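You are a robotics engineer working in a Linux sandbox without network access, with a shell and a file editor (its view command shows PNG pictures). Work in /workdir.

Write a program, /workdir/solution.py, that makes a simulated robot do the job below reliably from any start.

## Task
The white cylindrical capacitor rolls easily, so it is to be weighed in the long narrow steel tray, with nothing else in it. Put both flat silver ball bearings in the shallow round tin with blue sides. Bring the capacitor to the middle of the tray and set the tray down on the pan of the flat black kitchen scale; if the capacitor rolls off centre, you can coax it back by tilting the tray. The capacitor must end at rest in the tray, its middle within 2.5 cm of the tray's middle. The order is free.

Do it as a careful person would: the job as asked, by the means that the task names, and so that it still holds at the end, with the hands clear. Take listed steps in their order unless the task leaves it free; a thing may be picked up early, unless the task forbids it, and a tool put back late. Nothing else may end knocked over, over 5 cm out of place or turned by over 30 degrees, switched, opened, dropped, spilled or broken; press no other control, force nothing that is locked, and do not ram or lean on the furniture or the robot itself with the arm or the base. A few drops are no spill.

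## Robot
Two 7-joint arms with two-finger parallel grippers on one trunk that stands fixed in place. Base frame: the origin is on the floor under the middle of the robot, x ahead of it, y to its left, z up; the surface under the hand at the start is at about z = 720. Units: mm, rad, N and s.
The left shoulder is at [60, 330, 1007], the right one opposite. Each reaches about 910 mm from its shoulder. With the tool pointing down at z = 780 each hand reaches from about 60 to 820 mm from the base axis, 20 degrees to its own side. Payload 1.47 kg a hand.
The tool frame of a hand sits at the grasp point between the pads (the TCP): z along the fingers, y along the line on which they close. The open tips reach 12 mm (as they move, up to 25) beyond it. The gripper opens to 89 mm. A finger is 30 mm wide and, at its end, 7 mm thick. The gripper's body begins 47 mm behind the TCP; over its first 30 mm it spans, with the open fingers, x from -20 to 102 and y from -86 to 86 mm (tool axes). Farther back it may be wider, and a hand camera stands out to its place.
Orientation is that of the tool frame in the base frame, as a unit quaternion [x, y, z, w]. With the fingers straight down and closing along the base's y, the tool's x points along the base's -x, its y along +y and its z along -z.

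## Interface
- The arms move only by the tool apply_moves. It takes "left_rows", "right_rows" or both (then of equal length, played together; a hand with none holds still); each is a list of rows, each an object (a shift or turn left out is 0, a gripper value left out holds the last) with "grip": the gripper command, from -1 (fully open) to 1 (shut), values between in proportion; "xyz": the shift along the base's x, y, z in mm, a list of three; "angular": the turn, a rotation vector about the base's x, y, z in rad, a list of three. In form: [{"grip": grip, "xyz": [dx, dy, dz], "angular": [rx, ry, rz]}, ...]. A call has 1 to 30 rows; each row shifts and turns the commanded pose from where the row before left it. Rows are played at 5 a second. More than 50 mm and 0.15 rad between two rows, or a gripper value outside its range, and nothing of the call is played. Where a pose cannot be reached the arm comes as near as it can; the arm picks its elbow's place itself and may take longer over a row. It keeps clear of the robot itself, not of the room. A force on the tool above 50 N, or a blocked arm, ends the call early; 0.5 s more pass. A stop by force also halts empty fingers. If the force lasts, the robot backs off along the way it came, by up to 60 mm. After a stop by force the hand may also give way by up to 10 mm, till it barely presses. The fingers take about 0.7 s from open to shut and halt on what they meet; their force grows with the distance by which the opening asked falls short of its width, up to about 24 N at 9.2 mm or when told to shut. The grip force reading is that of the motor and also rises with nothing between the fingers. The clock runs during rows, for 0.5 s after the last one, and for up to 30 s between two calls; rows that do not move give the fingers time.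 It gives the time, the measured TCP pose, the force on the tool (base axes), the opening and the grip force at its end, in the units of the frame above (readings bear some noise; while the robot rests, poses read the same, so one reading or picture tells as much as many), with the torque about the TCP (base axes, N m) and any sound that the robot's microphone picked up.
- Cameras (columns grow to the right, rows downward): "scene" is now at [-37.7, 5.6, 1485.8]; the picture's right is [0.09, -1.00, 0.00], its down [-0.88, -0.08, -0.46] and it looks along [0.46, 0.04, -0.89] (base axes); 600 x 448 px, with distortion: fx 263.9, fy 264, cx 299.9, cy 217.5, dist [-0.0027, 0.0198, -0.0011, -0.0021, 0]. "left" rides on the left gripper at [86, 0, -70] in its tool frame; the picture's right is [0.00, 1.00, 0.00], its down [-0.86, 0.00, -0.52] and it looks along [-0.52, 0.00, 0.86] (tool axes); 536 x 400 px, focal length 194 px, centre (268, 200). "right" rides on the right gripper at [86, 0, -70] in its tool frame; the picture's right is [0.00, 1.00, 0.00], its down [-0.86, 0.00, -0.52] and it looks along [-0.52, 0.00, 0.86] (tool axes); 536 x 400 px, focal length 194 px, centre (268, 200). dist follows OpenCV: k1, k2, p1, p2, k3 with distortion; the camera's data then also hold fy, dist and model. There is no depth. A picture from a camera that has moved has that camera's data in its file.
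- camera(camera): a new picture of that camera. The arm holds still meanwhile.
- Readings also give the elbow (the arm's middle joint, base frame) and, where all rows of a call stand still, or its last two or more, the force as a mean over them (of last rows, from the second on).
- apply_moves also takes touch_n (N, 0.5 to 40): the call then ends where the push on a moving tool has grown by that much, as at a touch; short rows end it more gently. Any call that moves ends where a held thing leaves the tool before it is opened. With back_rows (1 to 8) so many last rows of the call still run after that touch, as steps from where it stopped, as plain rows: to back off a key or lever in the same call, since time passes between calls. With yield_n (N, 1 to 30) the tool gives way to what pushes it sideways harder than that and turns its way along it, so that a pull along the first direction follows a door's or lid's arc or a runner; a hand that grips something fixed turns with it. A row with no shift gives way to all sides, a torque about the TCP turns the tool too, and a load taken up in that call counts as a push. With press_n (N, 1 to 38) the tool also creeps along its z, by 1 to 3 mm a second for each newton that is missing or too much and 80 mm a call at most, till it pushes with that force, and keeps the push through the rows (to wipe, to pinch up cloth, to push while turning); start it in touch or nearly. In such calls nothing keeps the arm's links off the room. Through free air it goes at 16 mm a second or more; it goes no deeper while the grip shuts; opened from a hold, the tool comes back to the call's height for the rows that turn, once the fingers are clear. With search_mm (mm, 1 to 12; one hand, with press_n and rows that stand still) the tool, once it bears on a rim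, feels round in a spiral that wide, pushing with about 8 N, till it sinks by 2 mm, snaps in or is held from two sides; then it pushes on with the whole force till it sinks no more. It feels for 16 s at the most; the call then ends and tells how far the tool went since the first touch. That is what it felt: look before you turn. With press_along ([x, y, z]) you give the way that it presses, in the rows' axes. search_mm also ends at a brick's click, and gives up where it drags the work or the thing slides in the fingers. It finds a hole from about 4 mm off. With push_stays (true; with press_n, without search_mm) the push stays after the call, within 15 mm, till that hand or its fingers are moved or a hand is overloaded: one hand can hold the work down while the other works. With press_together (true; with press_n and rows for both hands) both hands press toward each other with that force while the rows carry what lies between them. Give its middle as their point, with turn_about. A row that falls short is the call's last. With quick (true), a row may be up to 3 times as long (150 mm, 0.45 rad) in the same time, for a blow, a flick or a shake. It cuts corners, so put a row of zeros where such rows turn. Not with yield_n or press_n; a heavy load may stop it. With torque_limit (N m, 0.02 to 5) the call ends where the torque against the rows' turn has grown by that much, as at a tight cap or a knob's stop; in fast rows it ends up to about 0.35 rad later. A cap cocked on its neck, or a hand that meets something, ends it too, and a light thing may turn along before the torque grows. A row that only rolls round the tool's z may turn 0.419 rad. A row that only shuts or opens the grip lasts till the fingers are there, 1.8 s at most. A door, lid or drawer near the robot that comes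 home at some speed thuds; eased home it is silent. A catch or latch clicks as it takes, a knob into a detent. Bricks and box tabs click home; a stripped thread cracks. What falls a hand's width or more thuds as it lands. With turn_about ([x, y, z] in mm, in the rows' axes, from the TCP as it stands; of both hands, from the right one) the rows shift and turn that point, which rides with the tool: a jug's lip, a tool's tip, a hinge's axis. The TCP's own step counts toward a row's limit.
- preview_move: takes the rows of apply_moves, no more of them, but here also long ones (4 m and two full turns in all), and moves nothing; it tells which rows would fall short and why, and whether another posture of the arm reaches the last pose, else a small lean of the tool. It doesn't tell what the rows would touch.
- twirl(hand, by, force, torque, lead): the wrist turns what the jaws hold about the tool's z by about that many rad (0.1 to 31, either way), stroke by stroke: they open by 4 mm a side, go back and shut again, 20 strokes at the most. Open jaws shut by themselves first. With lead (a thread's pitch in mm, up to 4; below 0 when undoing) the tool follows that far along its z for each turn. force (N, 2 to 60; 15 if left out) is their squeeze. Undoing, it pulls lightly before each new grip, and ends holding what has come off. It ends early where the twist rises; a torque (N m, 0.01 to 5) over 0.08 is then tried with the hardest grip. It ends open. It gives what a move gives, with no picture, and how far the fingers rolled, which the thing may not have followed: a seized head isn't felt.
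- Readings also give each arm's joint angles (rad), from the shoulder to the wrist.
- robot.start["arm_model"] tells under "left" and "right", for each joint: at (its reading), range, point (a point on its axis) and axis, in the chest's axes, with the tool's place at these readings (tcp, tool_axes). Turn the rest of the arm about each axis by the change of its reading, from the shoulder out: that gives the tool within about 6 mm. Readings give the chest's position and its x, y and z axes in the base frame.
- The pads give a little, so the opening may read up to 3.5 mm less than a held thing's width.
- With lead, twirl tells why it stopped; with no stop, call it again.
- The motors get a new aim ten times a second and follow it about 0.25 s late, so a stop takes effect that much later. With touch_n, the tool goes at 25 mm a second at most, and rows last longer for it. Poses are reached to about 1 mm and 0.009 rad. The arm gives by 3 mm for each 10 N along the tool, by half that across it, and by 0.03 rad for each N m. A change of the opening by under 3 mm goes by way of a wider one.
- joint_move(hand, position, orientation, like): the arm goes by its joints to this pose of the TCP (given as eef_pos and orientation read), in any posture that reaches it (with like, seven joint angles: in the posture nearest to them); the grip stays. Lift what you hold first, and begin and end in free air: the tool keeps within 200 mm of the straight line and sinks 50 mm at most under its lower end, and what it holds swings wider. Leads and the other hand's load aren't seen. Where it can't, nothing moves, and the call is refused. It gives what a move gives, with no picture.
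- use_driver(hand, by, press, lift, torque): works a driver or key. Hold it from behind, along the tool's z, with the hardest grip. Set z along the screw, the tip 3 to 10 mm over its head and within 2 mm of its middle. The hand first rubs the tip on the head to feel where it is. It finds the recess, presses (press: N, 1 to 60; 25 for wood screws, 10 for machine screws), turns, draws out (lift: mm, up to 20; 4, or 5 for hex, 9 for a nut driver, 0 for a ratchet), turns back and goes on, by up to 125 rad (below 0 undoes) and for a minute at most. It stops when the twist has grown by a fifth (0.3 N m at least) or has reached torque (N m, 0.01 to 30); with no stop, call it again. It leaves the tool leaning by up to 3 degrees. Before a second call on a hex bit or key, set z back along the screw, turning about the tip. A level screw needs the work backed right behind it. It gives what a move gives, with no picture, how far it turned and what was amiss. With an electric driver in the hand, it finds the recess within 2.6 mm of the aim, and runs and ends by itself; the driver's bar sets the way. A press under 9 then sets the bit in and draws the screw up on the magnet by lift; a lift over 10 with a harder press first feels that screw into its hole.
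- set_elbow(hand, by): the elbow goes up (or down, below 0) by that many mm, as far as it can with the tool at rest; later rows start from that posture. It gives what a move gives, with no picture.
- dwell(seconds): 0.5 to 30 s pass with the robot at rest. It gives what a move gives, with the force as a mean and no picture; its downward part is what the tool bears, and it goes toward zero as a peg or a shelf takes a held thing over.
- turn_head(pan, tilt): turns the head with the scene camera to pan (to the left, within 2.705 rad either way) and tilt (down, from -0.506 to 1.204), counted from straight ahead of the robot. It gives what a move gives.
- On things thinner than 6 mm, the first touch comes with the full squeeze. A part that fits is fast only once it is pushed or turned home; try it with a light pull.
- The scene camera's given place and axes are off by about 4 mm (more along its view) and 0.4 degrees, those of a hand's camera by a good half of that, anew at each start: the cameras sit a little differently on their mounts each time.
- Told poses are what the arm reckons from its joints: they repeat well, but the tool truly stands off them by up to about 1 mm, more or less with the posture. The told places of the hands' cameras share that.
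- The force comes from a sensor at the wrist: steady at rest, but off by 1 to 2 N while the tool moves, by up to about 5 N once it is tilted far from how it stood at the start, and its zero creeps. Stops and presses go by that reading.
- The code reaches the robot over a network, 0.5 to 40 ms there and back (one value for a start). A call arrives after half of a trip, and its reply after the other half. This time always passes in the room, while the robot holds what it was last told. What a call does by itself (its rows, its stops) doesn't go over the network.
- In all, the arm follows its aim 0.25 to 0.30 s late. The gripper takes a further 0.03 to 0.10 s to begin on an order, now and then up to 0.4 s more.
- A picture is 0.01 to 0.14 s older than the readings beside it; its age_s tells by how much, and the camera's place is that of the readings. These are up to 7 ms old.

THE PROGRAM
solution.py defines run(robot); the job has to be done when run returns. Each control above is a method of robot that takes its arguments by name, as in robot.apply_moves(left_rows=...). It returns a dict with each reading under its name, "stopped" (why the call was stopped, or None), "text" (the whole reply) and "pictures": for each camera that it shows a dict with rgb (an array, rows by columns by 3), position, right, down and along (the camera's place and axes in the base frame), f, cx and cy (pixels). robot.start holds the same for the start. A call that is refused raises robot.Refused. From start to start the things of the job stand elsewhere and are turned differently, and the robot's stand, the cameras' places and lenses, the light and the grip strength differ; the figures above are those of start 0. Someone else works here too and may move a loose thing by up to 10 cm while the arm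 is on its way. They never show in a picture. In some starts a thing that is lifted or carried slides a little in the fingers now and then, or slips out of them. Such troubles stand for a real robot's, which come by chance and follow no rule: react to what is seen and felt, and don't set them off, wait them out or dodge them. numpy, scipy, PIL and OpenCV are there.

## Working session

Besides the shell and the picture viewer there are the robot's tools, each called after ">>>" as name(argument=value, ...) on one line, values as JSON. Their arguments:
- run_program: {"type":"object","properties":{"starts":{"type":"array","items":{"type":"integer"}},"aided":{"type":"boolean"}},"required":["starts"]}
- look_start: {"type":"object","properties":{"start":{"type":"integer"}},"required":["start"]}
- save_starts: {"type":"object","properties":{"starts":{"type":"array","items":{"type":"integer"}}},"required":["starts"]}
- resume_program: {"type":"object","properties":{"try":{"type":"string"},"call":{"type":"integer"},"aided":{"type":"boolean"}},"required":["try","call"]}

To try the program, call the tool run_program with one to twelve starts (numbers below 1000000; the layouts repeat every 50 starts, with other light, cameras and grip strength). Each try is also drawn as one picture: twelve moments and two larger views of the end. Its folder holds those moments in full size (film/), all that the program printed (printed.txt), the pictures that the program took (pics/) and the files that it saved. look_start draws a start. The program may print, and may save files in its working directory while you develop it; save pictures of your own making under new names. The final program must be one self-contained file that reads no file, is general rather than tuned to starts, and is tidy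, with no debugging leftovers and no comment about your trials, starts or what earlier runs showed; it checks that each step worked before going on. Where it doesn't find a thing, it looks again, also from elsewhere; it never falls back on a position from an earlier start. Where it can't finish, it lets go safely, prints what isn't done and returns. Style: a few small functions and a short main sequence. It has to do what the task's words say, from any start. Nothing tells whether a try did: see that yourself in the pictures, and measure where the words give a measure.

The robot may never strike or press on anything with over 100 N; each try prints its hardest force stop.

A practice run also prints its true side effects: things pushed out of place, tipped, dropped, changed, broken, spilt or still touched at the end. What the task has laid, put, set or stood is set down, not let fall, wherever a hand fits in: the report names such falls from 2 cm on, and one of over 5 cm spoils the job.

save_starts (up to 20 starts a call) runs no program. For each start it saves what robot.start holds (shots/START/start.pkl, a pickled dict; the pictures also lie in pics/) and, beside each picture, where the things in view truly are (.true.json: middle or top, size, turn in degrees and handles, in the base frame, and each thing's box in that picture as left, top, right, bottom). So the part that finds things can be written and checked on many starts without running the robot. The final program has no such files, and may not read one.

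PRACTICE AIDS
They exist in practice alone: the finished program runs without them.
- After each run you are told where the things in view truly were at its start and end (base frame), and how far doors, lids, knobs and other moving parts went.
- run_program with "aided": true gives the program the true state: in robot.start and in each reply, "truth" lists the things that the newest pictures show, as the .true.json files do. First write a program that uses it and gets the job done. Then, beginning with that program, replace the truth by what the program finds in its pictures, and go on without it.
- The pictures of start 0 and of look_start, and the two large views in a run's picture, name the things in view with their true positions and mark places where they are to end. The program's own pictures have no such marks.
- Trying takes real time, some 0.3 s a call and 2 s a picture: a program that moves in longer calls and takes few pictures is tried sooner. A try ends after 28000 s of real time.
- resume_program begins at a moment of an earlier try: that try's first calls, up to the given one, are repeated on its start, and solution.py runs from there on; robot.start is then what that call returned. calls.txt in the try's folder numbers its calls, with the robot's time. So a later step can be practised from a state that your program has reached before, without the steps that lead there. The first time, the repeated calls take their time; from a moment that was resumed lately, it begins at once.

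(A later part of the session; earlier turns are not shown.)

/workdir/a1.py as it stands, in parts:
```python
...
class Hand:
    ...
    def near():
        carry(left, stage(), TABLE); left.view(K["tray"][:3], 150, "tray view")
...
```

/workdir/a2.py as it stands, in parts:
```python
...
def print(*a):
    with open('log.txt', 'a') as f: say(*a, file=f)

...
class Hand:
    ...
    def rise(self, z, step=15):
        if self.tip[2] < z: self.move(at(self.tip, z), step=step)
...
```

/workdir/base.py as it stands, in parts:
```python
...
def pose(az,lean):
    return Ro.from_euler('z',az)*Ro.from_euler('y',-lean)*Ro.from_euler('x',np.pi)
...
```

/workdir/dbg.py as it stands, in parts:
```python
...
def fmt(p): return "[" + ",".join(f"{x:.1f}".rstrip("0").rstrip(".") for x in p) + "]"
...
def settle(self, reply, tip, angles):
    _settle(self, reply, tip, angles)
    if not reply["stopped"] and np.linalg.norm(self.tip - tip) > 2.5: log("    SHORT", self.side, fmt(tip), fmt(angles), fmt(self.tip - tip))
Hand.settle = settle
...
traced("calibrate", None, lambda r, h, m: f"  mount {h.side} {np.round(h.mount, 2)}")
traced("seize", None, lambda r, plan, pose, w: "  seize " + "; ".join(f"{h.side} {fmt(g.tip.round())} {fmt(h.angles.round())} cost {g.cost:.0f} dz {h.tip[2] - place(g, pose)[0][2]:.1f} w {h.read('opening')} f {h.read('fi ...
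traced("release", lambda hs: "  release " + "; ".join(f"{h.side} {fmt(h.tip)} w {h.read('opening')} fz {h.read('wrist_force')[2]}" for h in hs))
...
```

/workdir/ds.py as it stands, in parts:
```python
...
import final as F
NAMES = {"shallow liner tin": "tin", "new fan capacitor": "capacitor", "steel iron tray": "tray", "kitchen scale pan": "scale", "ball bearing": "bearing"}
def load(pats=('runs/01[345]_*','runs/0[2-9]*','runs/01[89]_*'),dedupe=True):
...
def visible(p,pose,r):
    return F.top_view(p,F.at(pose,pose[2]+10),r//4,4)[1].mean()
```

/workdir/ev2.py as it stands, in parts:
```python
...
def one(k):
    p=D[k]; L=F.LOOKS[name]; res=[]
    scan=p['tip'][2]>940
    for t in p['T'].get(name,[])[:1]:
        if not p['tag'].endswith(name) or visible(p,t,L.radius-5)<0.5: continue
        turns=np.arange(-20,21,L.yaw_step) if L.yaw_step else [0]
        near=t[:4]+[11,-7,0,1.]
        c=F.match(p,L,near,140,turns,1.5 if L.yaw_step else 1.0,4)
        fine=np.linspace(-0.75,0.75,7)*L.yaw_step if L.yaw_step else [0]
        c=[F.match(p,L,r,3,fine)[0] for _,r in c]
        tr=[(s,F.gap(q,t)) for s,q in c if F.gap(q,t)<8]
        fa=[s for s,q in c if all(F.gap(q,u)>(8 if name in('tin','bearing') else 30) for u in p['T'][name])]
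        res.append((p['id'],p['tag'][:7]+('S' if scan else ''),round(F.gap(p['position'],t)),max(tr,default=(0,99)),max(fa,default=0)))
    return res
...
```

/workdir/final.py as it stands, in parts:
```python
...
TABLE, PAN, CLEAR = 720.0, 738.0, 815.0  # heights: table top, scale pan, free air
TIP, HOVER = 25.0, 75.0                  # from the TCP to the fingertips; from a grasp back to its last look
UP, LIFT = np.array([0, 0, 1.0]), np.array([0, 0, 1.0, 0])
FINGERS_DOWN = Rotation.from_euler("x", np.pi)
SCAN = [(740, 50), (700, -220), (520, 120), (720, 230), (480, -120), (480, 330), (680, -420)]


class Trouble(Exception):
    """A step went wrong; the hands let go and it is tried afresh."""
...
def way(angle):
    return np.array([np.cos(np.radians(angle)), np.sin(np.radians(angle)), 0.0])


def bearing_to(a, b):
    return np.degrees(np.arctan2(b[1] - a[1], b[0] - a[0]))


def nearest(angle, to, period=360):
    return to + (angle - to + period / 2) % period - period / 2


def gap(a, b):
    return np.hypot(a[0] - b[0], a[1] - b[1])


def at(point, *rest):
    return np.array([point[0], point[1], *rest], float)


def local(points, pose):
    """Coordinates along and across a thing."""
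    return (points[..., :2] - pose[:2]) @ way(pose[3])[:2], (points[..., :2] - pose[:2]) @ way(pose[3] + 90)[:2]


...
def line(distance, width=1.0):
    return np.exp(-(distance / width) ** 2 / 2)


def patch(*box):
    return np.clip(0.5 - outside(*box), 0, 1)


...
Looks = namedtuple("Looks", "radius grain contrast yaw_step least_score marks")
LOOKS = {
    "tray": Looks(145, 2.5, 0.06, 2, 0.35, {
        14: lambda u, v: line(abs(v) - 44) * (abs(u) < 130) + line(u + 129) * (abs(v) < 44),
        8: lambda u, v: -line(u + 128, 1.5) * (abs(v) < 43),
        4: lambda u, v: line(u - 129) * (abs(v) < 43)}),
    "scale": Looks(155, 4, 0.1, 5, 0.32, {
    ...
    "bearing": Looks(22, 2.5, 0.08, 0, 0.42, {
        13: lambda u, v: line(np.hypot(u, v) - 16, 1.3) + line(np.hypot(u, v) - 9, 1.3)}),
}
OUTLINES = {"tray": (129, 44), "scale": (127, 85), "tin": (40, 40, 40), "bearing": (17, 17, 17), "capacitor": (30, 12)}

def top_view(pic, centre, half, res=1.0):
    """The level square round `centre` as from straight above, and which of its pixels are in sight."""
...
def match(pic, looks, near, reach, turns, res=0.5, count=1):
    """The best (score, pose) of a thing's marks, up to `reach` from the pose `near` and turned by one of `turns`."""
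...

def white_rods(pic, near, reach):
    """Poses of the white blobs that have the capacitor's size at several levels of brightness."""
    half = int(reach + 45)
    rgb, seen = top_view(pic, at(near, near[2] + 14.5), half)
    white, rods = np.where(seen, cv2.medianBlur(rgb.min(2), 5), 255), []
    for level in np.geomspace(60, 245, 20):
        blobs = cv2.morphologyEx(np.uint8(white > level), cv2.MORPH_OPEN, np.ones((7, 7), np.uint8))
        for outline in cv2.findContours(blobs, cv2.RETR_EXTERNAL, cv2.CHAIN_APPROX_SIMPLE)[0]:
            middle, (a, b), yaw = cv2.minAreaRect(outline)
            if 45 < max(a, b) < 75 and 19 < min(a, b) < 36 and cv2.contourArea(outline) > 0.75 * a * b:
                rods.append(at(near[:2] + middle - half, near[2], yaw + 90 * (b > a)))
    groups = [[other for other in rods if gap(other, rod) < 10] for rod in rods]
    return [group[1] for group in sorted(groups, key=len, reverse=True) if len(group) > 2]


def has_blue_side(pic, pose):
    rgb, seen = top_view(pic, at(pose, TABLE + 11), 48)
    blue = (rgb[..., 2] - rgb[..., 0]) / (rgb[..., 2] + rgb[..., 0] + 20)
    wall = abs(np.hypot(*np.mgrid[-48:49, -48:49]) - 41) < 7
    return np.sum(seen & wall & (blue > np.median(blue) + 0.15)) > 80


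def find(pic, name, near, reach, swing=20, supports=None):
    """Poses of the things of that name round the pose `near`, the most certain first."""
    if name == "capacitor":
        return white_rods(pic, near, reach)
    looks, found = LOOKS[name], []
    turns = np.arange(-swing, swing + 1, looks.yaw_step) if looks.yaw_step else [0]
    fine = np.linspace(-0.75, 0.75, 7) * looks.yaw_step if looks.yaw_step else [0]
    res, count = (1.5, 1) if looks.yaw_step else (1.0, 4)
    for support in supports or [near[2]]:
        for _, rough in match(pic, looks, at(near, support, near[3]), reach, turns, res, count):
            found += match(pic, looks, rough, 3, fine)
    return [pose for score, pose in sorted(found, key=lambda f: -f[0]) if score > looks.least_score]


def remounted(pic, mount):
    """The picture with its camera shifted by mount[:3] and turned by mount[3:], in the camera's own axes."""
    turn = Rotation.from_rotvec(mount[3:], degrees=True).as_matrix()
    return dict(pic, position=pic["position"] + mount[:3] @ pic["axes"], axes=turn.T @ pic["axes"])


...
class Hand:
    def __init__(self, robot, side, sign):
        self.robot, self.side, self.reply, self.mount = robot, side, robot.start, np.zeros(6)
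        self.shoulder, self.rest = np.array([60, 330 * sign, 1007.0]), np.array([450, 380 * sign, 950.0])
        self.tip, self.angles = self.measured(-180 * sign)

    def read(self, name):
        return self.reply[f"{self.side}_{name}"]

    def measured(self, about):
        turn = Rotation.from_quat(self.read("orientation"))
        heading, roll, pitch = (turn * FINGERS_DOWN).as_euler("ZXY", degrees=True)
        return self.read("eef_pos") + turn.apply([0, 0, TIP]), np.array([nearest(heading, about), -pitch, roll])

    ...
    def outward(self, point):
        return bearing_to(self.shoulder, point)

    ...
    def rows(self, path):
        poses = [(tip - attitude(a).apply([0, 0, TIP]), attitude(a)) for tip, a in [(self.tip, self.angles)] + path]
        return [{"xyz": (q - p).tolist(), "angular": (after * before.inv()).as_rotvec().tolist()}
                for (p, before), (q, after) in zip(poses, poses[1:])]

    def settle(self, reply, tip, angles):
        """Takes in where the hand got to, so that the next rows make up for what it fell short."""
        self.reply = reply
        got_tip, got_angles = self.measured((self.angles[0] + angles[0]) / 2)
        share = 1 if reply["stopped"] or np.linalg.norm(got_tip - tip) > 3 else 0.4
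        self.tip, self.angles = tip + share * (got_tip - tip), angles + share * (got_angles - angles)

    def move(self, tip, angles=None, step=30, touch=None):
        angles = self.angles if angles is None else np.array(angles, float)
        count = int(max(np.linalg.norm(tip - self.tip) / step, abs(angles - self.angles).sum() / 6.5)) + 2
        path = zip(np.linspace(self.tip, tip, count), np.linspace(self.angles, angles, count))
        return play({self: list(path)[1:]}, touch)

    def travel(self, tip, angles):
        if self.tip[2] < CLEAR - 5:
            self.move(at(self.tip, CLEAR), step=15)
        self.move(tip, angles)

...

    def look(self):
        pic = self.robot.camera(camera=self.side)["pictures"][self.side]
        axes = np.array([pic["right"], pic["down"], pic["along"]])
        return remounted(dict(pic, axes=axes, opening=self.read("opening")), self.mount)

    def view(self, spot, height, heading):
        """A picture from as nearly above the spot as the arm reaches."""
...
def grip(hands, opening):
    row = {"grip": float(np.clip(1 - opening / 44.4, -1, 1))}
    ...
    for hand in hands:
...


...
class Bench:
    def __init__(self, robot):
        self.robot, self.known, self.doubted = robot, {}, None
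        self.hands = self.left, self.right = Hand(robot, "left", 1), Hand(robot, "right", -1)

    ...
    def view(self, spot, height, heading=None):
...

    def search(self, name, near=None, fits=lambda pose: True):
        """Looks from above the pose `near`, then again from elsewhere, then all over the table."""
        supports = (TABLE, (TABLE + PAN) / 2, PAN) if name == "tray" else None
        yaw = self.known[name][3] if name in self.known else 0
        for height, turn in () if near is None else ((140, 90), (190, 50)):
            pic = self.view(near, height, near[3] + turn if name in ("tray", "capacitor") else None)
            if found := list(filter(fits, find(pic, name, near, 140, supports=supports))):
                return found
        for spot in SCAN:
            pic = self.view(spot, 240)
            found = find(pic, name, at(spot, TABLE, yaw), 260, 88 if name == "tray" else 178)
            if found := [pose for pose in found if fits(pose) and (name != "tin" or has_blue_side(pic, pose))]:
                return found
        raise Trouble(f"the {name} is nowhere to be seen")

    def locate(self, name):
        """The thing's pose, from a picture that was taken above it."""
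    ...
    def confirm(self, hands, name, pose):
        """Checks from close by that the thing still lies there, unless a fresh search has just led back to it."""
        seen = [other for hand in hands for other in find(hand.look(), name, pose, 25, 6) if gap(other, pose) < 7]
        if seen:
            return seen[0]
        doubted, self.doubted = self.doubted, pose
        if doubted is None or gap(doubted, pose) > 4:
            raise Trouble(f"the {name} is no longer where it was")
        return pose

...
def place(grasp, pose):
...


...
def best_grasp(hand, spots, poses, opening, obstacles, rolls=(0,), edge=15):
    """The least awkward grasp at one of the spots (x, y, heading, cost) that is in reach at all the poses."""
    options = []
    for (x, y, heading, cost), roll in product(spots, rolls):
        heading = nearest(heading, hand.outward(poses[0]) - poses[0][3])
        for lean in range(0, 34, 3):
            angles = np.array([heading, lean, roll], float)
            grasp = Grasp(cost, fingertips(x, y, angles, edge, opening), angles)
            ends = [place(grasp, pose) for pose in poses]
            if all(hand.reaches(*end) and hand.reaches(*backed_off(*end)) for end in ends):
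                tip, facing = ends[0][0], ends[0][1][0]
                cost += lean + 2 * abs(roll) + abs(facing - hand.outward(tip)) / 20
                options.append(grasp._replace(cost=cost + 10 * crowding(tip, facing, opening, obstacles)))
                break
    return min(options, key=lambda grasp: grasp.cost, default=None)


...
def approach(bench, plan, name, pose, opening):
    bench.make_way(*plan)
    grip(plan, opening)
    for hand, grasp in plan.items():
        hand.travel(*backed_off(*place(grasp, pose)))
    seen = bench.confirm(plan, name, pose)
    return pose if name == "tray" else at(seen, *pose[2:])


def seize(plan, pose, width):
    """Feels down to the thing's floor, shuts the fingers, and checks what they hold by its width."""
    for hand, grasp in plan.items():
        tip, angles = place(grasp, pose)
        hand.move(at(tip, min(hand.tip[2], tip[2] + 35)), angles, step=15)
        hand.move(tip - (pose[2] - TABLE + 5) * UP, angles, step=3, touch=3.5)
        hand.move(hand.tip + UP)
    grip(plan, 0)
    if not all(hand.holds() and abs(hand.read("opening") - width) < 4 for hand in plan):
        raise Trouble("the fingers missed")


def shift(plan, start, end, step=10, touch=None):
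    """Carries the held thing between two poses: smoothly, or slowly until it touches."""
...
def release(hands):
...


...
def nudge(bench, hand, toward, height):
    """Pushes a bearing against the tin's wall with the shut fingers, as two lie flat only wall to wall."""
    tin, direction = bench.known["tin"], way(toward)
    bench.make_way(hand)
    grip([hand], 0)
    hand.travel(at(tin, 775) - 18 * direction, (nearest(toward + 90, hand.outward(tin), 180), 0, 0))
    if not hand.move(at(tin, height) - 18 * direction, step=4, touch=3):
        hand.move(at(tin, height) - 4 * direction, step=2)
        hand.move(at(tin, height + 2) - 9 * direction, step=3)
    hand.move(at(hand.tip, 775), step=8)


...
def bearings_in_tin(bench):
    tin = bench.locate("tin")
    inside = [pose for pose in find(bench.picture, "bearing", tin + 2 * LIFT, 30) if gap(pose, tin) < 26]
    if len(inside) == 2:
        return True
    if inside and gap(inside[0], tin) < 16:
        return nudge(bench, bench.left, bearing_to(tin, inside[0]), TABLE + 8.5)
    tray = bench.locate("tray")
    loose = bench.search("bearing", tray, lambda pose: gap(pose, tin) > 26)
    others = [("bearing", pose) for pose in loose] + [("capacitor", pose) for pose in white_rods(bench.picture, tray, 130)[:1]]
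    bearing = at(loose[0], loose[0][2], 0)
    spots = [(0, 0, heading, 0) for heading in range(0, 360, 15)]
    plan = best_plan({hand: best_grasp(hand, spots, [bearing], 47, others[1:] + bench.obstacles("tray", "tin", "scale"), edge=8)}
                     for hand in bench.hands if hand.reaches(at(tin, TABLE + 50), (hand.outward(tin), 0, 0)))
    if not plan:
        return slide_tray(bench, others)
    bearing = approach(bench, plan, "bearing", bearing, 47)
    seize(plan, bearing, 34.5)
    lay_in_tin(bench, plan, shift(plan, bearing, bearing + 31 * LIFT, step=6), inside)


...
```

View /workdir/v/a.png

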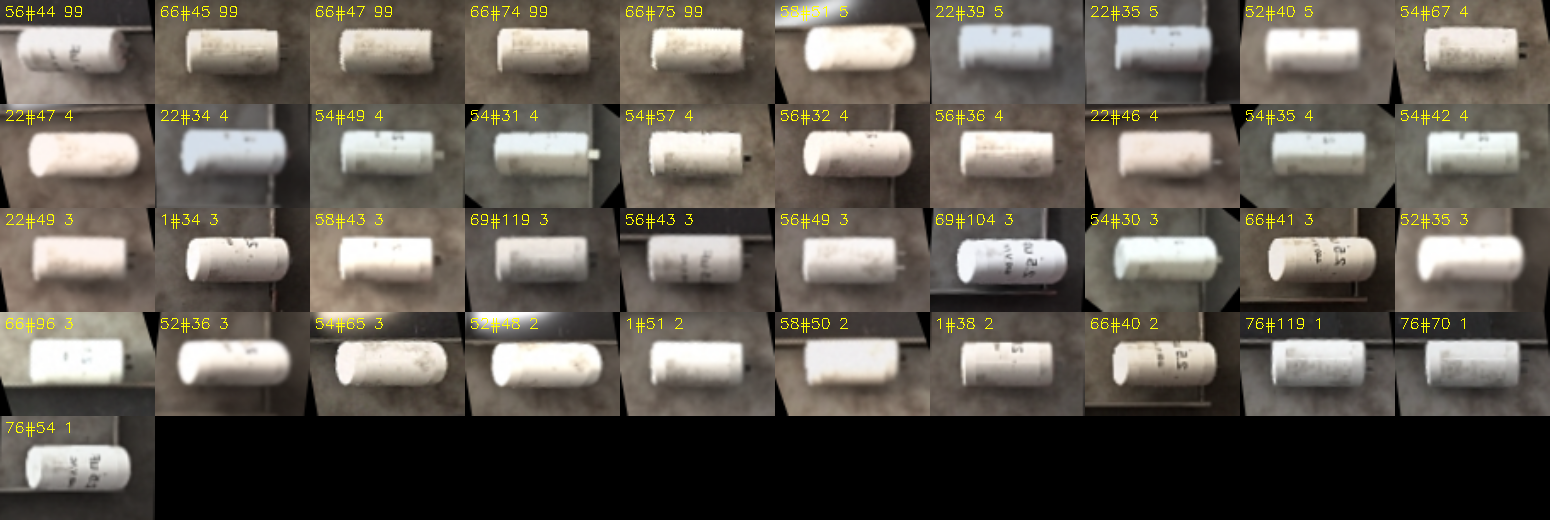

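```bash
cd /workdir && cat > ev4.py <<'E'
import sys,cv2; cv2.setNumThreads(1)
from ds import *
from multiprocessing import Pool
D=[p for p in load() if 'capacitor' in p['T'] and (p['tag'].endswith('capacitor') or p['i']%6==0) and visible(p,p['T']['capacitor'][0],32)>0.95 and F.gap(p['position'],p['T']['capacitor'][0])<260]
def one(a):
    k,(grain,contrast,a_,b_)=a
    L=F.Looks(35+2.5*grain,grain,contrast,6,0,{14.5:lambda u,v:F.patch(u,v,a_,b_,3)})
    p=D[k]; t=p['T']['capacitor'][0]
    c=F.match(p,L,t[:4]+[11,-7,0,2.],170,np.arange(-90,90,10),2,5)
    c=[F.match(p,L,r,4,np.linspace(-6,6,9),1)[0] for _,r in c]
    tr=max([(s,F.gap(q,t),abs(F.nearest(q[3],t[3],180)-t[3]),*F.local(q,t)) for s,q in c if F.gap(q,t)<12],default=(0,99,0,0,0))
    sc=p['T'].get('scale',[np.zeros(4)])[0]
    fa=max([(s,*q[:2]) for s,q in c if F.gap(q,t)>45 and F.gap(q,sc[:2]+[104,0])>30],default=(0,0,0))
    return tr+fa
print(len(D))
for cfg in [(6,.3,27,12.5),(4,.2,27,12.5),(4,.1,27,12.5),(8,.5,27,12.5),(3,.08,27,12.5)]:
    R=np.array(Pool(2).map(one,[(k,cfg) for k in range(len(D))]))
    m=np.array([p['tag'].endswith('capacitor') and p['tip'][2]<940 for p in D])
    print(cfg,'true',np.percentile(R[m,0],[0,5,50]).round(2),'all',np.percentile(R[:,0],[0,5,50]).round(2),'along',np.percentile(abs(R[m,3]),[50,90,100]).round(1),'across',np.percentile(abs(R[m,4]),[50,90,100]).round(1),'yaw',np.percentile(R[m,2],[50,100]).round(1),'false',np.percentile(R[:,5],[50,90,100]).round(2),'wins',(R[:,0]>R[:,5]).mean().round(2), R[np.argsort(-R[:,5])[:4],6:].round().tolist())
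E
time python3 ev4.py
```

```text
129
(6, 0.3, 27, 12.5) true [0.   0.38 0.44] all [0.   0.13 0.42] along [0.9 2.1 8.5] across [1.  2.4 4. ] yaw [0.5 2.5] false [0.33 0.48 0.54] wins 0.74 [[829.0, 372.0], [829.0, 316.0], [830.0, 374.0], [779.0, 270.0]]
(4, 0.2, 27, 12.5) true [0.   0.43 0.49] all [0.   0.13 0.46] along [1.  2.7 7.5] across [1.  2.2 4. ] yaw [0.5 2.5] false [0.36 0.51 0.59] wins 0.75 [[829.0, 372.0], [830.0, 374.0], [829.0, 316.0], [779.0, 270.0]]
(4, 0.1, 27, 12.5) true [0.49 0.55 0.63] all [0.   0.49 0.6 ] along [1.  2.7 7.5] across [1.  2.2 4. ] yaw [0.5 2.5] false [0.44 0.61 0.71] wins 0.81 [[829.0, 372.0], [830.0, 374.0], [828.0, 371.0], [829.0, 316.0]]
(8, 0.5, 27, 12.5) true [0.   0.29 0.34] all [0.   0.28 0.34] along [1.  2.8 8.5] across [1.1 2.4 4. ] yaw [0.5 2.5] false [0.26 0.39 0.44] wins 0.71 [[829.0, 316.0], [829.0, 372.0], [779.0, 318.0], [779.0, 270.0]]
(3, 0.08, 27, 12.5) true [0.49 0.55 0.62] all [0.   0.44 0.58] along [1.  3.  7.5] across [1.  2.1 3. ] yaw [0.5 2.5] false [0.44 0.6  0.7 ] wins 0.81 [[829.0, 372.0], [830.0, 374.0], [828.0, 371.0], [779.0, 322.0]]
real	0m18.331s
user	0m33.696s
sys	0m0.793s
```

```bash
cd /workdir && sed -i 's/k,(grain,contrast,a_,b_)=a/k,(grain,contrast,a_,b_,w)=a/; s/F.patch(u,v,a_,b_,3)})/F.patch(u,v,a_,b_,3)-w*F.patch(abs(u)-42,v,10,b_)})/; s/35+2.5\*grain/52+2*grain/; s/^for cfg in .*/for cfg in [(4,.1,27,12.5,0.7),(4,.1,27,12.5,1.5),(6,.15,27,12.5,1),(6,.25,27,12.5,1.5),(4,.2,27,12.5,1.5)]:/' ev4.py && python3 ev4.py
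```

```text
129
(4, 0.1, 27, 12.5, 0.7) true [0.33 0.35 0.4 ] all [0.26 0.34 0.4 ] along [1.  2.7 4.4] across [1.  2.1 4. ] yaw [0.5 5. ] false [0.26 0.39 0.43] wins 0.98 [[831.0, 374.0], [830.0, 372.0], [830.0, 372.0], [830.0, 316.0]]
(4, 0.1, 27, 12.5, 1.5) true [0.21 0.23 0.28] all [0.19 0.23 0.29] along [1.9 5.1 6.9] across [1.  2.5 3.8] yaw [1.  6.5] false [0.22 0.28 0.3 ] wins 0.95 [[831.0, 374.0], [830.0, 372.0], [830.0, 316.0], [831.0, 372.0]]
(6, 0.15, 27, 12.5, 1) true [0.3  0.31 0.36] all [0.21 0.3  0.37] along [1.  2.7 4.4] across [1.  2.8 4.5] yaw [1.  7.5] false [0.24 0.34 0.36] wins 0.98 [[830.0, 316.0], [830.0, 372.0], [550.0, 309.0], [831.0, 374.0]]
(6, 0.25, 27, 12.5, 1.5) true [0.18 0.2  0.25] all [0.   0.2  0.26] along [1.1 3.8 5.1] across [1.  2.9 4.5] yaw [ 1.  10.5] false [0.19 0.24 0.26] wins 0.95 [[831.0, 316.0], [550.0, 308.0], [830.0, 372.0], [831.0, 374.0]]
(4, 0.2, 27, 12.5, 1.5) true [0.   0.16 0.23] all [0.   0.16 0.23] along [1.  4.9 6.9] across [1.  2.1 3.8] yaw [0.5 6.5] false [0.18 0.23 0.26] wins 0.84 [[830.0, 316.0], [830.0, 372.0], [831.0, 374.0], [831.0, 372.0]]
```

```bash
cd /workdir && cat > ev5.py <<'E'
from ds import *
D=[p for p in load() if p['tag']=='search tin' and p['tip'][2]<940 and 'tin' in p['T']]
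L=F.LOOKS['bearing']; rows=[]
for p in D:
    tin=p['T']['tin'][0][:4]
    B=[b for b in p['T'].get('bearing',[]) if F.gap(b,tin)<30]
    c=[F.match(p,L,r,3,[0])[0] for _,r in F.match(p,L,tin+[0,0,4,0],24,[0],1.0,4)]
    tr=[max([(round(s,2),round(F.gap(q,b),1)) for s,q in c if F.gap(q,b)<8],default=(0,99))+(b[4],) for b in B]
    fa=max([s for s,q in c if all(F.gap(q,b)>8 for b in B) and F.gap(q,tin)<24],default=0)
    rows.append((min([t[0] for t in tr],default=9),p['id'],tr,round(fa,2)))
for r in sorted(rows)[:14]: print(r[1:])
print(np.percentile([r[3] for r in rows],[50,90,100]))
E
python3 ev5.py; grep -B6 -A10 "TROUBLE" runs/015_start56/log.txt | cut -c1-150
```

```text
('015_start63#45', [(0.65, np.float64(0.7), np.float64(0.0)), (0.37, np.float64(3.5), np.float64(20.0))], 0.16)
('015_start63#56', [(0.64, np.float64(1.1), np.float64(0.0)), (0.38, np.float64(3.9), np.float64(20.0))], 0.16)
('015_start76#27', [(0.7, np.float64(2.0), np.float64(0.0)), (0.4, np.float64(2.2), np.float64(19.0))], 0)
('015_start52#25', [(0.59, np.float64(1.6), np.float64(0.0))], 0.11)
('014_start1#24', [(0.62, np.float64(1.4), np.float64(0.0))], 0.13)
('015_start63#36', [(0.62, np.float64(1.0), np.float64(0.0))], 0.12)
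('014_start1#23', [(0.63, np.float64(1.6), np.float64(0.0))], 0.16)
('014_start1#53', [(0.63, np.float64(2.1), np.float64(0.0)), (0.63, np.float64(2.5), np.float64(0.0))], 0.18)
('014_start22#24', [(0.63, np.float64(2.1), np.float64(0.0))], 0.14)
('015_start63#25', [(0.63, np.float64(1.4), np.float64(0.0))], 0.15)
('013_start1#116', [(0.64, np.float64(1.4), np.float64(0.0))], 0.13)
('013_start1#43', [(0.64, np.float64(2.2), np.float64(0.0))], 0.15)
('014_start1#29', [(0.64, np.float64(1.6), np.float64(0.0)), (0.65, np.float64(2.2), np.float64(0.0))], 0.17)
('015_start52#26', [(0.64, np.float64(2.2), np.float64(0.0))], 0.12)
[0.13  0.169 0.22 ]
      true 40 {'capacitor': '[782,-166,752,99,0]', 'tray': '[751,-169,745,99,0]'}
    search scale #40+1 [752,-170,720,-0.5] err 0.0
    search tray #41+1 [751.5,-169.5,738,99] err 0.7
capacitor_in_middle t=308
    search tray #42+1 [751.5,-169.5,738,99.5] err 0.7
    search capacitor #43+1 [784.4,-167,738,98.1] err 2.6
  TROUBLE capacitor_in_middle Trouble('the capacitor is no longer where it was')
let_go t=320
capacitor_in_middle t=320
    search tray #45+1 [751.5,-169.5,738,99.5] err 0.7
    search capacitor #46+1 [784.8,-167.1,738,98.3] err 3.0
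    confirm capacitor #47 UNSEEN
  TROUBLE seize Trouble('the fingers missed')
let_go t=344
capacitor_in_middle t=344
      true 48 {'capacitor': '[752,-170,753,99,0]'}
    search tray #48+1 [751.5,-169.5,738,99.5] err 0.7
    search capacitor #49+1 [754.8,-171.4,738,96.3] err 3.1
    search capacitor #50+1 [754.6,-171.3,738,96.5] err 2.9
bearings_in_tin t=356
    search tin #51+1 [551,157,720,0] err 1.0
tray_on_scale t=362
    search scale #52+1 [753,-170,720,-0.5] err 1.0
```

```bash
cd /workdir && python3 - <<'E'
s=open('final.py').read()
def rep(a,b):
    global s
    assert s.count(a)==1,(s.count(a),a); s=s.replace(a,b)
def between(a,b,new):
    global s
    i=s.index(a); j=s.index(b,i); s=s[:i]+new+s[j:]
rep('''FINGERS_DOWN = Rotation.from_euler("x", np.pi)
''','''FINGERS_DOWN = Rotation.from_euler("x", np.pi)
ELBOW_UP = [0, 0.5, 0, 1.5, 0, 1.0, 0]   # joint angles, rad
''')
rep('''+ line(np.hypot(u, v) - 9, 1.3)}),
''','''+ line(np.hypot(u, v) - 9, 1.3)}),
    "capacitor": Looks(45, 4, 0.1, 10, 0.42, {14.5: lambda u, v: patch(u, v, 27, 12.5, 3)}),
''')
between('def white_rods','def has_blue_side','''def has_two_ends(pic, pose):
    """Tells a short white rod from the end of something long and white."""
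    white = top_view(pic, at(pose, pose[2] + 14.5), 45)[0].min(2)
    u, v = local(np.dstack(np.mgrid[-45:46, -45:46][::-1]), at((0, 0), 0, pose[3]))
    body, *beyond = (white[(abs(u - middle) < half) & (abs(v) < 8)].mean() for middle, half in ((0, 24), (40, 4), (-40, 4)))
    return max(beyond) < 0.8 * body


''')
between('def find(','def remounted','''def find(pic, name, near, reach, swing=20, supports=None, ease=1.0):
    """Poses of the things of that name round the pose `near`, the most certain first."""
    looks, found = LOOKS[name], []
    turns = np.linspace(-swing, swing, 2 * -(-swing // looks.yaw_step) + 1) if looks.yaw_step else [0]
    fine = np.linspace(-0.75, 0.75, 7) * looks.yaw_step if looks.yaw_step else [0]
    res, count = 1.5 if looks.yaw_step else 1.0, 1 if looks.radius > 100 else 4
    for support in supports or [near[2]]:
        for _, rough in match(pic, looks, at(near, support, near[3]), reach, turns, res, count):
            found += match(pic, looks, rough, 3, fine)
    return [pose for score, pose in sorted(found, key=lambda f: -f[0])
            if score > ease * looks.least_score and (name != "capacitor" or has_two_ends(pic, pose))]


''')
rep('''np.array([450, 380 * sign, 950.0])
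''','''np.array([590, 400 * sign, 960.0])
        self.missed = []
''')
between('    def travel(self','    def look(self','''    def rise(self):
        if self.tip[2] < CLEAR - 5:
            self.move(at(self.tip, CLEAR), step=15)

    def park(self):
        """Goes aside, by the joints for most of the way so that the elbow comes back on top."""
        if np.linalg.norm(self.tip - self.rest) > 10:
            self.rise()
            self.move(at(0.7 * self.tip + 0.3 * self.rest, max(self.tip[2], CLEAR + 90)))
            try:
                self.settle(self.robot.joint_move(hand=self.side, position=(self.rest + TIP * UP).tolist(), like=ELBOW_UP,
                                                  orientation=FINGERS_DOWN.as_quat().tolist()), self.rest, np.zeros(3))
            except self.robot.Refused:
                self.move(self.rest, (0, 0, 0))

    def travel(self, tip, angles):
        """Close to the trunk the shoulder swings round and would end at its stop, so such a posture is undone first."""
        _, raised, twisted, *_ = self.read("joint angles")
        if (raised < 0.1 or abs(twisted) > 0.9) and gap(tip, self.tip) > 100:
            self.park()
        self.rise()
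        self.move(tip, angles)

''')
between('        yaw = self.known[name][3] if','        raise Trouble(f"the {name} is nowhere','''        yaw, swing = self.known.get(name, np.zeros(4))[3], 180 if name == "scale" else 90
        for height, turn in () if near is None else ((140, 90), (190, 50)):
            pic = self.view(near, height, near[3] + turn if name in ("tray", "capacitor") else None)
            if found := list(filter(fits, find(pic, name, near, 140, 90 if name == "capacitor" else 20, supports))):
                return found
        pictures, found = [], []
        for spot in SCAN:
            pictures.append(self.view(spot, 240))
            found += filter(fits, find(self.picture, name, at(spot, TABLE, yaw), 260, swing, supports and supports[::2]))
            if sure := [pose for pose in found if name != "tin" or any(has_blue_side(pic, pose) for pic in pictures)]:
                return sure
''')
rep('find(hand.look(), name, pose, 25, 6) if gap','find(hand.look(), name, pose, 25, 6, ease=0.7) if gap')
rep('''                cost += lean + 2 * abs(roll) + abs(facing - hand.outward(tip)) / 20
''','''                cost += lean + 2 * abs(roll) + abs(facing - hand.outward(tip)) / 20
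                cost += 20 * sum(gap(tip, old) < 15 and abs(facing - was[0]) < 20 for old, was in hand.missed)
''')
rep('''        raise Trouble("the fingers missed")''','''        for hand, grasp in plan.items():
            hand.missed.append(place(grasp, pose))
        raise Trouble(f"the fingers shut on {[hand.read('opening') for hand in plan]} mm, not on {width}")''')
rep('find(bench.picture, "bearing", tin + 2 * LIFT, 30) if','find(bench.picture, "bearing", tin + 3 * LIFT, 24, ease=0.7) if')
rep('''    others = [("bearing", pose) for pose in loose] + [("capacitor", pose) for pose in white_rods(bench.picture, tray, 130)[:1]]
''','''    others = [("bearing", pose) for pose in loose]
    others += [("capacitor", pose) for pose in find(bench.picture, "capacitor", tray, 130, 90)[:1]]
''')
open('final.py','w').write(s)
d=open('dbg.py').read()
d=d.replace('''fmt(self.tip - tip))''','''fmt(self.tip - tip), np.round(self.read("joint angles"), 1).tolist(), [l[-90:] for l in reply["text"].split("\\n") if "out of reach" in l])''')
d=d.replace("{h.read('finger_force')}\" for","{h.read('finger_force')} q {np.round(h.read('joint angles')[:3], 1).tolist()}\" for")
open('dbg.py','w').write(d)
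E
cat > ev6.py <<'E'
import cv2; cv2.setNumThreads(1)
from ds import *
from multiprocessing import Pool
D=[p for p in load() if 'capacitor' in p['T'] and (p['tag'].endswith('capacitor') or p['i']%4==0) and visible(p,p['T']['capacitor'][0],32)>0.95 and F.gap(p['position'],p['T']['capacitor'][0])<260]
def one(k):
    p=D[k]; t=p['T']['capacitor'][0]; sc=p['T'].get('scale',[np.zeros(4)])[0]
    r=[q for q in F.find(p,'capacitor',t[:4]+[11,-7,0,2.],230,90) if F.gap(q,sc[:2]+[104,0])>30]
    return p['id'],p['tag'],F.gap(r[0],t) if r else -1,[q[:2].round().tolist() for q in r if F.gap(q,t)>12],F.gap(p['position'],t)
R=Pool(2).map(one,range(len(D)))
print(len(R),np.percentile([r[2] for r in R if 0<=r[2]<12],[50,90,100]))
for r in R:
    if r[2]<0 or r[2]>6 or r[3]: print(r[0],r[1],round(r[2]),r[3],round(r[4]))
E
python3 ev6.py | head -50
```

```text
150 [2.         4.42460647 8.1394103 ]
014_start22#20 search tray 296 [[555.0, 307.0], [540.0, 292.0]] 110
014_start22#28 confirm bearing -1 [] 179
014_start22#32 search tray 293 [[556.0, 306.0]] 103
014_start22#34 search capacitor 293 [[556.0, 306.0]] 104
014_start5#12 search tin 8 [[530.0, 346.0], [503.0, 330.0]] 179
014_start5#32 search tin 223 [[545.0, 360.0], [530.0, 344.0], [503.0, 329.0]] 158
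014_start5#36 search capacitor 3 [[552.0, 358.0]] 106
014_start5#37 confirm capacitor 2 [[516.0, 322.0]] 85
015_start50#0 search bearing -1 [] 169
015_start50#232 search tin -1 [] 168
015_start52#28 search bearing 205 [[550.0, 310.0]] 93
015_start52#35 search capacitor 205 [[550.0, 310.0]] 103
015_start52#36 confirm capacitor 4 [[515.0, 272.0]] 91
015_start54#4 calibrate -1 [] 233
015_start54#28 search tray -1 [] 99
015_start54#30 search capacitor -1 [] 99
015_start56#0 search bearing -1 [] 165
015_start56#12 search tin -1 [] 166
015_start56#44 confirm capacitor 8 [] 86
015_start63#16 search tin 6 [] 165
015_start63#32 search tray 220 [[552.0, 358.0]] 106
015_start63#36 search tin 227 [[545.0, 361.0], [530.0, 344.0]] 154
015_start63#40 search bearing 226 [[552.0, 364.0], [536.0, 381.0]] 107
015_start63#44 confirm tin -1 [] 154
015_start63#48 search bearing 3 [[550.0, 363.0]] 91
015_start63#52 search bearing 4 [[551.0, 372.0]] 63
015_start63#56 search tin 227 [[546.0, 362.0]] 150
015_start63#92 search bearing 3 [[550.0, 363.0]] 91
015_start66#4 calibrate -1 [] 256
015_start66#28 confirm bearing -1 [] 184
015_start66#48 search capacitor 1 [[718.0, 56.0]] 45
015_start66#74 search capacitor 1 [[721.0, 186.0]] 36
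015_start69#12 search tray 2 [[504.0, 340.0], [532.0, 356.0]] 79
015_start69#24 calibrate -1 [] 157
015_start69#88 search tray 1 [[552.0, 360.0]] 105
015_start69#103 search capacitor 2 [[548.0, 360.0]] 106
015_start76#64 search tray -1 [] 237
015_start76#72 confirm tray 6 [] 103
```

```bash
cd /workdir && python3 - <<'E'
s=open('final.py').read()
def rep(a,b):
    global s
    assert s.count(a)==1,(s.count(a),a); s=s.replace(a,b)
def between(a,b,new):
    global s
    i=s.index(a); j=s.index(b,i); s=s[:i]+new+s[j:]
between('def has_two_ends','def has_blue_side','''def white_rods(pic, near, reach):
    """Poses of the white blobs that have the capacitor's size at several levels of brightness."""
    half = int(reach + 45)
    rgb, seen = top_view(pic, at(near, near[2] + 14.5), half)
    white, rods = np.where(seen, cv2.medianBlur(rgb.min(2), 5), 255), []
    for level in np.geomspace(60, 245, 24):
        blobs = cv2.morphologyEx(np.uint8(white > level), cv2.MORPH_OPEN, np.ones((7, 7), np.uint8))
        for outline in cv2.findContours(blobs, cv2.RETR_EXTERNAL, cv2.CHAIN_APPROX_SIMPLE)[0]:
            middle, (a, b), yaw = cv2.minAreaRect(outline)
            if 45 < max(a, b) < 75 and 12 < min(a, b) < 36 and cv2.contourArea(outline) > 0.72 * a * b:
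                rods.append(at(near[:2] + middle - half, near[2], yaw + 90 * (b > a)))
    groups = {len(group): group[1] for rod in rods if len(group := [r for r in rods if gap(r, rod) < 10]) > 2}
    return [groups[count] for count in sorted(groups, reverse=True)]


''')
between('def find(','def remounted','''def find(pic, name, near, reach, swing=20, supports=None, ease=1.0):
    """Poses of the things of that name round the pose `near`, the most certain first."""
    looks, found = LOOKS[name], []
    turns = np.arange(-swing, swing + 1, looks.yaw_step) if looks.yaw_step else [0]
    fine = np.linspace(-0.75, 0.75, 7) * looks.yaw_step if looks.yaw_step else [0]
    res, count = (1.5, 1) if looks.yaw_step else (1.0, 4)
    for start in [at(near, support, near[3]) for support in supports or [near[2]]]:
        if name == "capacitor":
            found += [match(pic, looks, rough, 5, fine)[0] for rough in white_rods(pic, start, reach)]
        else:
            found += [match(pic, looks, rough, 3, fine)[0] for _, rough in match(pic, looks, start, reach, turns, res, count)]
    return [pose for score, pose in sorted(found, key=lambda f: -f[0]) if score > ease * looks.least_score]


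''')
rep('Looks(45, 4, 0.1, 10, 0.42,','Looks(45, 4, 0.1, 4, 0.42,')
rep('find(pic, name, near, 140, 90 if name == "capacitor" else 20, supports)','find(pic, name, near, 140, supports=supports)')
rep('"capacitor", tray, 130, 90)','"capacitor", tray, 130)')
open('final.py','w').write(s)
E
python3 ev6.py | head -50
```

```text
150 [2.02014392 4.20947168 7.97230534]
014_start22#8 calibrate -1 [] 154
014_start5#12 search tin 8 [] 179
015_start54#4 calibrate -1 [] 233
015_start56#44 confirm capacitor 8 [] 86
015_start63#16 search tin 7 [] 165
015_start63#44 confirm tin -1 [] 154
015_start66#4 calibrate -1 [] 256
015_start76#64 search tray -1 [] 237
015_start76#72 confirm tray 6 [] 103
```

```bash
cd /workdir && python3 - <<'E'
s=open('final.py').read()
i=s.index("    groups = {len(group)"); j=s.index("\n\n\n",i)
s=s[:i]+'''    groups = [[other for other in rods if gap(other, rod) < 10] for rod in rods]
    return np.unique([group[1] for group in groups if len(group) > 2], axis=0)'''+s[j:]
open('final.py','w').write(s)
E
python3 ev6.py | head -3; awk '$2>172 && $2<196' runs/015_start76/calls.txt | tr '\n' ';'; echo; awk '$2>286 && $2<306' runs/015_start63/calls.txt | tr '\n' ';'
cat > e8.py <<'E'

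def run(robot):
    b=Bench(robot); h=b.right
    for x in b.hands: x.tip,x.angles=x.measured(0)
    def T(tag):
        tr=robot.camera(camera="right")["truth"]
        tin=[t for t in tr if t["name"]=="shallow liner tin"]; B=[t for t in tr if t["name"]=="ball bearing"]
        print(tag,h.tip.round(1),np.round(h.read("wrist_force"),1),[t["centre"] for t in tin],[(t["centre"],t.get("tilt")) for t in B])
        return tin,B
    tin,B=T("start")
    tin=at(tin[0]["centre"],720,0); B.sort(key=lambda t:t["centre"][2])
    toward=bearing_to(B[0]["centre"],tin); d=way(toward)
    grip([h],0)
    h.travel(at(tin,775)-18*d,(nearest(toward+90,h.outward(tin),180),0,0))
    print(h.move(at(tin,737.5)-18*d,step=4,touch=3)); T("down")
    for s in (-12,-9,-7,-5,-4):
        h.move(at(tin,737.5)+s*d,step=2); T(s)
    h.move(at(tin,739.5)-9*d,step=3); T("back")
    h.move(at(h.tip,775),step=8); T("up")
E
cat final.py e8.py > solution.py
```

```text
150 [2.02014392 4.20947168 7.97230534]
014_start22#8 calibrate -1 [] 154
014_start5#12 search tin 8 [] 179
93 173.2 s apply_moves;94 175.8 s apply_moves;95 176.8 s apply_moves;96 178.8 s apply_moves;97 180.3 s apply_moves;98 181.3 s apply_moves;99 183.9 s apply_moves;100 186.5 s apply_moves;101 188.5 s apply_moves;102 189.5 s apply_moves;103 191.1 s apply_moves;104 192.2 s apply_moves;105 193.2 s apply_moves;
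166 288.8 s apply_moves;167 289.7 s apply_moves;168 291.7 s apply_moves;169 292.8 s apply_moves;170 293.7 s apply_moves;171 296.0 s apply_moves;172 298.6 s apply_moves;173 300.5 s apply_moves;174 301.4 s apply_moves;175 302.9 s apply_moves;176 304.1 s apply_moves;177 305.0 s apply_moves;
```

>>> resume_program(try="015_start76", call=96, aided=true)

```text
start 76: the program ran to its end; ended at 194 s after 20 calls; force stops 0; side effects: none; picture: runs/018_start76/film.png
truly, at the start (base frame, mm): ball bearing middle [791.0, 26.0, 727.0], turned 86.0 degrees; shallow liner tin middle [535.0, 60.0, 731.0], turned 90.0 degrees; ball bearing middle [786.0, -33.0, 727.0], turned 86.0 degrees; new fan capacitor middle [791.0, 148.0, 734.0], turned 86.0 degrees; steel iron tray top [792.0, 46.0, 722.0], turned 86.0 degrees; steel iron tray middle [792.0, 46.0, 727.0], turned 86.0 degrees; kitchen scale pan top [702.0, -270.0, 738.0], turned 90.0 degrees; steel varnish cup middle [535.0, -230.0, 751.0], turned 90.0 degrees; open varnish tin middle [535.0, -340.0, 763.0], turned 90.0 degrees; wiping rag middle [534.0, -77.0, 723.0], its own corners [[595.0, -140.0, 723.0], [584.0, -12.0, 723.0], [476.0, -15.0, 724.0], [487.0, -143.0, 723.0]], 100% lying open; fan rotor middle [320.0, 169.0, 743.0], turned 90.0 degrees; motor shell middle [320.0, -210.0, 734.0], turned 90.0 degrees; kitchen scale middle [720.0, -270.0, 729.0], turned 90.0 degrees; fibre slot wedge middle [508.0, 139.0, 721.0], turned 104.0 degrees; fibre slot wedge middle [527.0, 135.0, 721.0], turned 96.0 degrees; rewound round stator middle [320.0, -70.0, 738.0], turned 90.0 degrees
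truly, at the end (base frame, mm): ball bearing middle [526.0, 44.0, 729.0], turned 164.0 degrees; shallow liner tin middle [537.0, 58.0, 731.0], turned 89.0 degrees; ball bearing middle [548.0, 74.0, 729.0], turned -17.0 degrees; new fan capacitor middle [791.0, 148.0, 735.0], turned 86.0 degrees; steel iron tray top [792.0, 46.0, 722.0], turned 86.0 degrees; steel iron tray middle [792.0, 46.0, 727.0], turned 86.0 degrees; kitchen scale pan top [702.0, -270.0, 738.0], turned 90.0 degrees; fibre slot wedge middle [527.0, 135.0, 721.0], turned 96.0 degrees; fibre slot wedge middle [546.0, 139.0, 721.0], turned 88.0 degrees; fibre slot wedge middle [565.0, 135.0, 721.0], turned 80.0 degrees; fibre slot wedge middle [508.0, 139.0, 721.0], turned 104.0 degrees; wiping rag middle [534.0, -77.0, 723.0], its own corners [[595.0, -140.0, 723.0], [584.0, -12.0, 723.0], [476.0, -15.0, 724.0], [487.0, -143.0, 723.0]], 100% lying open; insulation film square middle [545.0, 270.0, 720.0], its own corners [[550.0, 254.0, 720.0], [561.0, 274.0, 720.0], [540.0, 286.0, 720.0], [529.0, 266.0, 720.0]], 100% lying open; fan rotor middle [320.0, 169.0, 743.0], turned 90.0 degrees; insulation film square middle [507.0, 278.0, 720.0], its own corners [[522.0, 272.0, 720.0], [514.0, 293.0, 720.0], [492.0, 285.0, 720.0], [500.0, 263.0, 720.0]], 100% lying open; rewound round stator middle [320.0, -70.0, 738.0], turned 90.0 degrees
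truly, parts that move: boost knob turns from 0 (shut) to 160 (open) degrees: 0 at the start, 0 to 0 on the way, 0 at the end; kitchen scale tare button slides from 0 (shut) to 2 (open) mm: -0 at the start, -0 to -0 on the way, -0 at the end
start [540.5  68.1 796.8] [0.1 0.1 0. ] [[537.0, 58.0, 731.0]] [([526.0, 44.0, 729.0], 0), ([545.0, 69.0, 735.0], 22)]
False
down [525.9  43.8 737.4] [ 0.2  0.  -0.3] [[537.0, 58.0, 731.0]] [([526.0, 44.0, 729.0], 0), ([545.0, 69.0, 735.0], 22)]
-12 [529.6  48.7 737.5] [ 0.4 -0.1  0. ] [[537.0, 58.0, 731.0]] [([526.0, 44.0, 729.0], 0), ([546.0, 70.0, 735.0], 20)]
-9 [531.3  51.1 737.7] [ 0.2  0.  -0.4] [[537.0, 58.0, 731.0]] [([526.0, 44.0, 729.0], 0), ([546.0, 70.0, 735.0], 20)]
-7 [532.7  52.4 737.3] [-0.1  0.2  0.4] [[537.0, 58.0, 731.0]] [([526.0, 44.0, 729.0], 0), ([546.0, 71.0, 735.0], 19)]
-5 [534.   54.  737.3] [ 0.3 -0.1 -0.3] [[537.0, 58.0, 731.0]] [([526.0, 44.0, 729.0], 0), ([548.0, 74.0, 729.0], 0)]
-4 [534.5  55.  737.4] [ 0.2 -0.2 -0.4] [[537.0, 58.0, 731.0]] [([526.0, 44.0, 729.0], 0), ([548.0, 74.0, 729.0], 0)]
back [531.2  50.8 739.5] [ 0.1 -0.1 -0.2] [[537.0, 58.0, 731.0]] [([526.0, 44.0, 729.0], 0), ([548.0, 74.0, 729.0], 0)]
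up [531.3  50.9 775.2] [ 0.2  0.  -0.1] [[537.0, 58.0, 731.0]] [([526.0, 44.0, 729.0], 0), ([548.0, 74.0, 729.0], 0)]
```

```bash
cd /workdir && python3 - <<'E'
s=open('final.py').read()
def rep(a,b):
    global s
    assert s.count(a)==1,(s.count(a),a); s=s.replace(a,b)
def between(a,b,new):
    global s
    i=s.index(a); j=s.index(b,i); s=s[:i]+new+s[j:]
rep('self.robot, self.known, self.doubted = robot, {}, None','self.robot, self.known, self.doubted, self.nudges = robot, {}, None, 0')
rep('''    tin, direction = bench.known["tin"], way(toward)
''','''    tin, direction = bench.known["tin"], way(toward)
    bench.nudges += 1
''')
rep('hand.move(at(tin, height) - 4 * direction, step=2)','hand.move(at(tin, height) - 2.5 * direction, step=2)')
between('    inside = [pose for pose in find(bench.picture','    tray = bench.locate("tray")\n    loose','''    inside, flat = ([pose for pose in find(bench.picture, "bearing", tin + 3 * LIFT, 24, ease=ease) if gap(pose, tin) < 26]
                    for ease in (0.7, 1.2))
    if len(inside) > 1:
        return len(flat) > 1 or bench.nudges > 3 or nudge(bench, bench.left, bearing_to(inside[0], tin), TABLE + 17.5)
    if inside and gap(inside[0], tin) < 16 and bench.nudges < 3:
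        return nudge(bench, bench.left, bearing_to(tin, inside[0]), TABLE + 8.5)
''')
open('final.py','w').write(s)
E
awk '$2>250 && $2<275' runs/015_start56/calls.txt | tr '\n' ';'; grep -h "seize.*;" runs/01[45]*/log.txt | cut -c1-150 | head -20
cat > e9.py <<'E'

def run(robot):
    b=Bench(robot)
    for x in b.hands: x.tip,x.angles=x.measured(0)
    def T(tag):
        tr={t["name"]:t for t in robot.camera(camera="right")["truth"] if "centre" in t}
        t,c=tr["steel iron tray"],tr.get("new fan capacitor",{"centre":[0,0,0]})
        p=at(t["centre"],t["centre"][2]-7,t["yaw"])
        print(tag,p,t.get("tilt"),np.round(local(np.array(c["centre"]),p),0),[(np.round(h.read("wrist_force")).tolist(),h.read("ft_torque")) for h in b.hands])
        return p
    tray=T("start"); b.known={"tray":tray}
    b.confirm=lambda h,n,p:p
    goal=at((752,-170),PAN,100)
    for Y in YS:
        ends=[(-129,Y,heading,0) for heading in (90,-90)]
        sides=[(110,44,heading,0) for heading in (0,180)]
        plan={hand: best_grasp(hand, spots, [tray, goal], 16, [], (0,)) for hand, spots in ((b.left, sides), (b.right, ends))}
        seize(plan, approach(b, plan, "tray", tray, 16), 2.5); T(f"Y={Y} seized")
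        height=748
        above = shift(plan, tray, at(tray, height, tray[3]), step=3.5); T("lifted")
        above = shift(plan, above, at(goal, height, goal[3]), step=9); T("carried")
        shift(plan, above, at(above, TABLE - 4, above[3]), step=2, touch=5); T("down")
        release(plan); T("released")
E
(cat final.py e9.py; echo "YS=[0]") > solution.py
```

```text
141 250.6 s apply_moves;142 250.7 s camera;143 253.6 s apply_moves;144 253.6 s camera;145 256.2 s dwell;146 256.9 s apply_moves;147 257.0 s camera;148 258.6 s apply_moves;149 262.3 s apply_moves;150 267.0 s apply_moves;151 267.1 s camera;152 267.6 s camera;153 269.3 s apply_moves;154 272.8 s apply_moves;155 273.6 s apply_moves;156 274.7 s apply_moves;  seize left [105,44,8] [-90,21,0] cost 25 dz 0.3 w 1.9 f 25.0; right [-129,-4,7] [-1,15,0] cost 16 dz -0.5 w 1.9 f 23.9
  seize left [105,44,8] [-90,18,0] cost 22 dz 0.0 w 2.0 f 17.6; right [-129,-3,5] [-0,9,-0] cost 10 dz 1.3 w 2.0 f 18.0
  seize left [107,44,5] [-91,9,0] cost 13 dz 1.0 w 2.0 f 17.9; right [-129,0,3] [-0,-0,-0] cost 1 dz 0.4 w 2.0 f 17.5
  seize left [105,44,8] [-97,18,-0] cost 22 dz 0.1 w 1.9 f 19.1; right [-129,0,3] [-7,-0,0] cost 1 dz -0.0 w 1.9 f 19.7
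  seize left [107,44,5] [-90,9,0] cost 13 dz -0.1 w 2.2 f 23.9; right [-129,0,3] [-1,-0,-0] cost 1 dz 0.4 w 2.2 f 23.7
  seize left [107,44,5] [-90,9,0] cost 13 dz -0.1 w 2.2 f 23.4; right [-129,0,3] [-0,0,-0] cost 1 dz 0.1 w 2.2 f 23.5
  seize left [107,44,5] [-82,9,0] cost 11 dz 0.2 w 2.2 f 24.3; right [-129,0,3] [8,0,-0] cost 0 dz 0.3 w 2.2 f 23.3
  seize left [106,44,7] [-91,15,0] cost 19 dz -0.1 w 1.9 f 22.8; right [-129,-5,8] [-0,21,0] cost 22 dz 0.4 w 1.9 f 22.5
  seize left [105,44,8] [-90,18,-0] cost 22 dz -0.2 w 1.9 f 19.4; right [-129,-2,5] [-0,6,-0] cost 7 dz 2.2 w 1.9 f 18.7
  seize left [105,44,8] [-92,18,0] cost 22 dz 0.2 w 2.2 f 24.3; right [-129,-3,5] [-2,9,-0] cost 10 dz 0.2 w 2.2 f 25.4
  seize left [105,44,8] [-92,18,0] cost 22 dz 0.1 w 2.2 f 24.5; right [-129,-2,5] [-1,6,0] cost 7 dz -0.0 w 2.2 f 24.4
  TROUBLE seize Refused('row 1 steps farther than a row can; nothing moved')
  TROUBLE seize Refused('row 1 steps farther than a row can; nothing moved')
  TROUBLE seize Refused('row 1 steps farther than a row can; nothing moved')
  TROUBLE seize Refused('row 1 steps farther than a row can; nothing moved')
  TROUBLE seize Refused('row 1 steps farther than a row can; nothing moved')
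  TROUBLE seize Refused('row 1 steps farther than a row can; nothing moved')
  TROUBLE seize Refused('row 1 steps farther than a row can; nothing moved')
  TROUBLE seize Refused('row 1 steps farther than a row can; nothing moved')
  TROUBLE seize Refused('row 1 steps farther than a row can; nothing moved')
```

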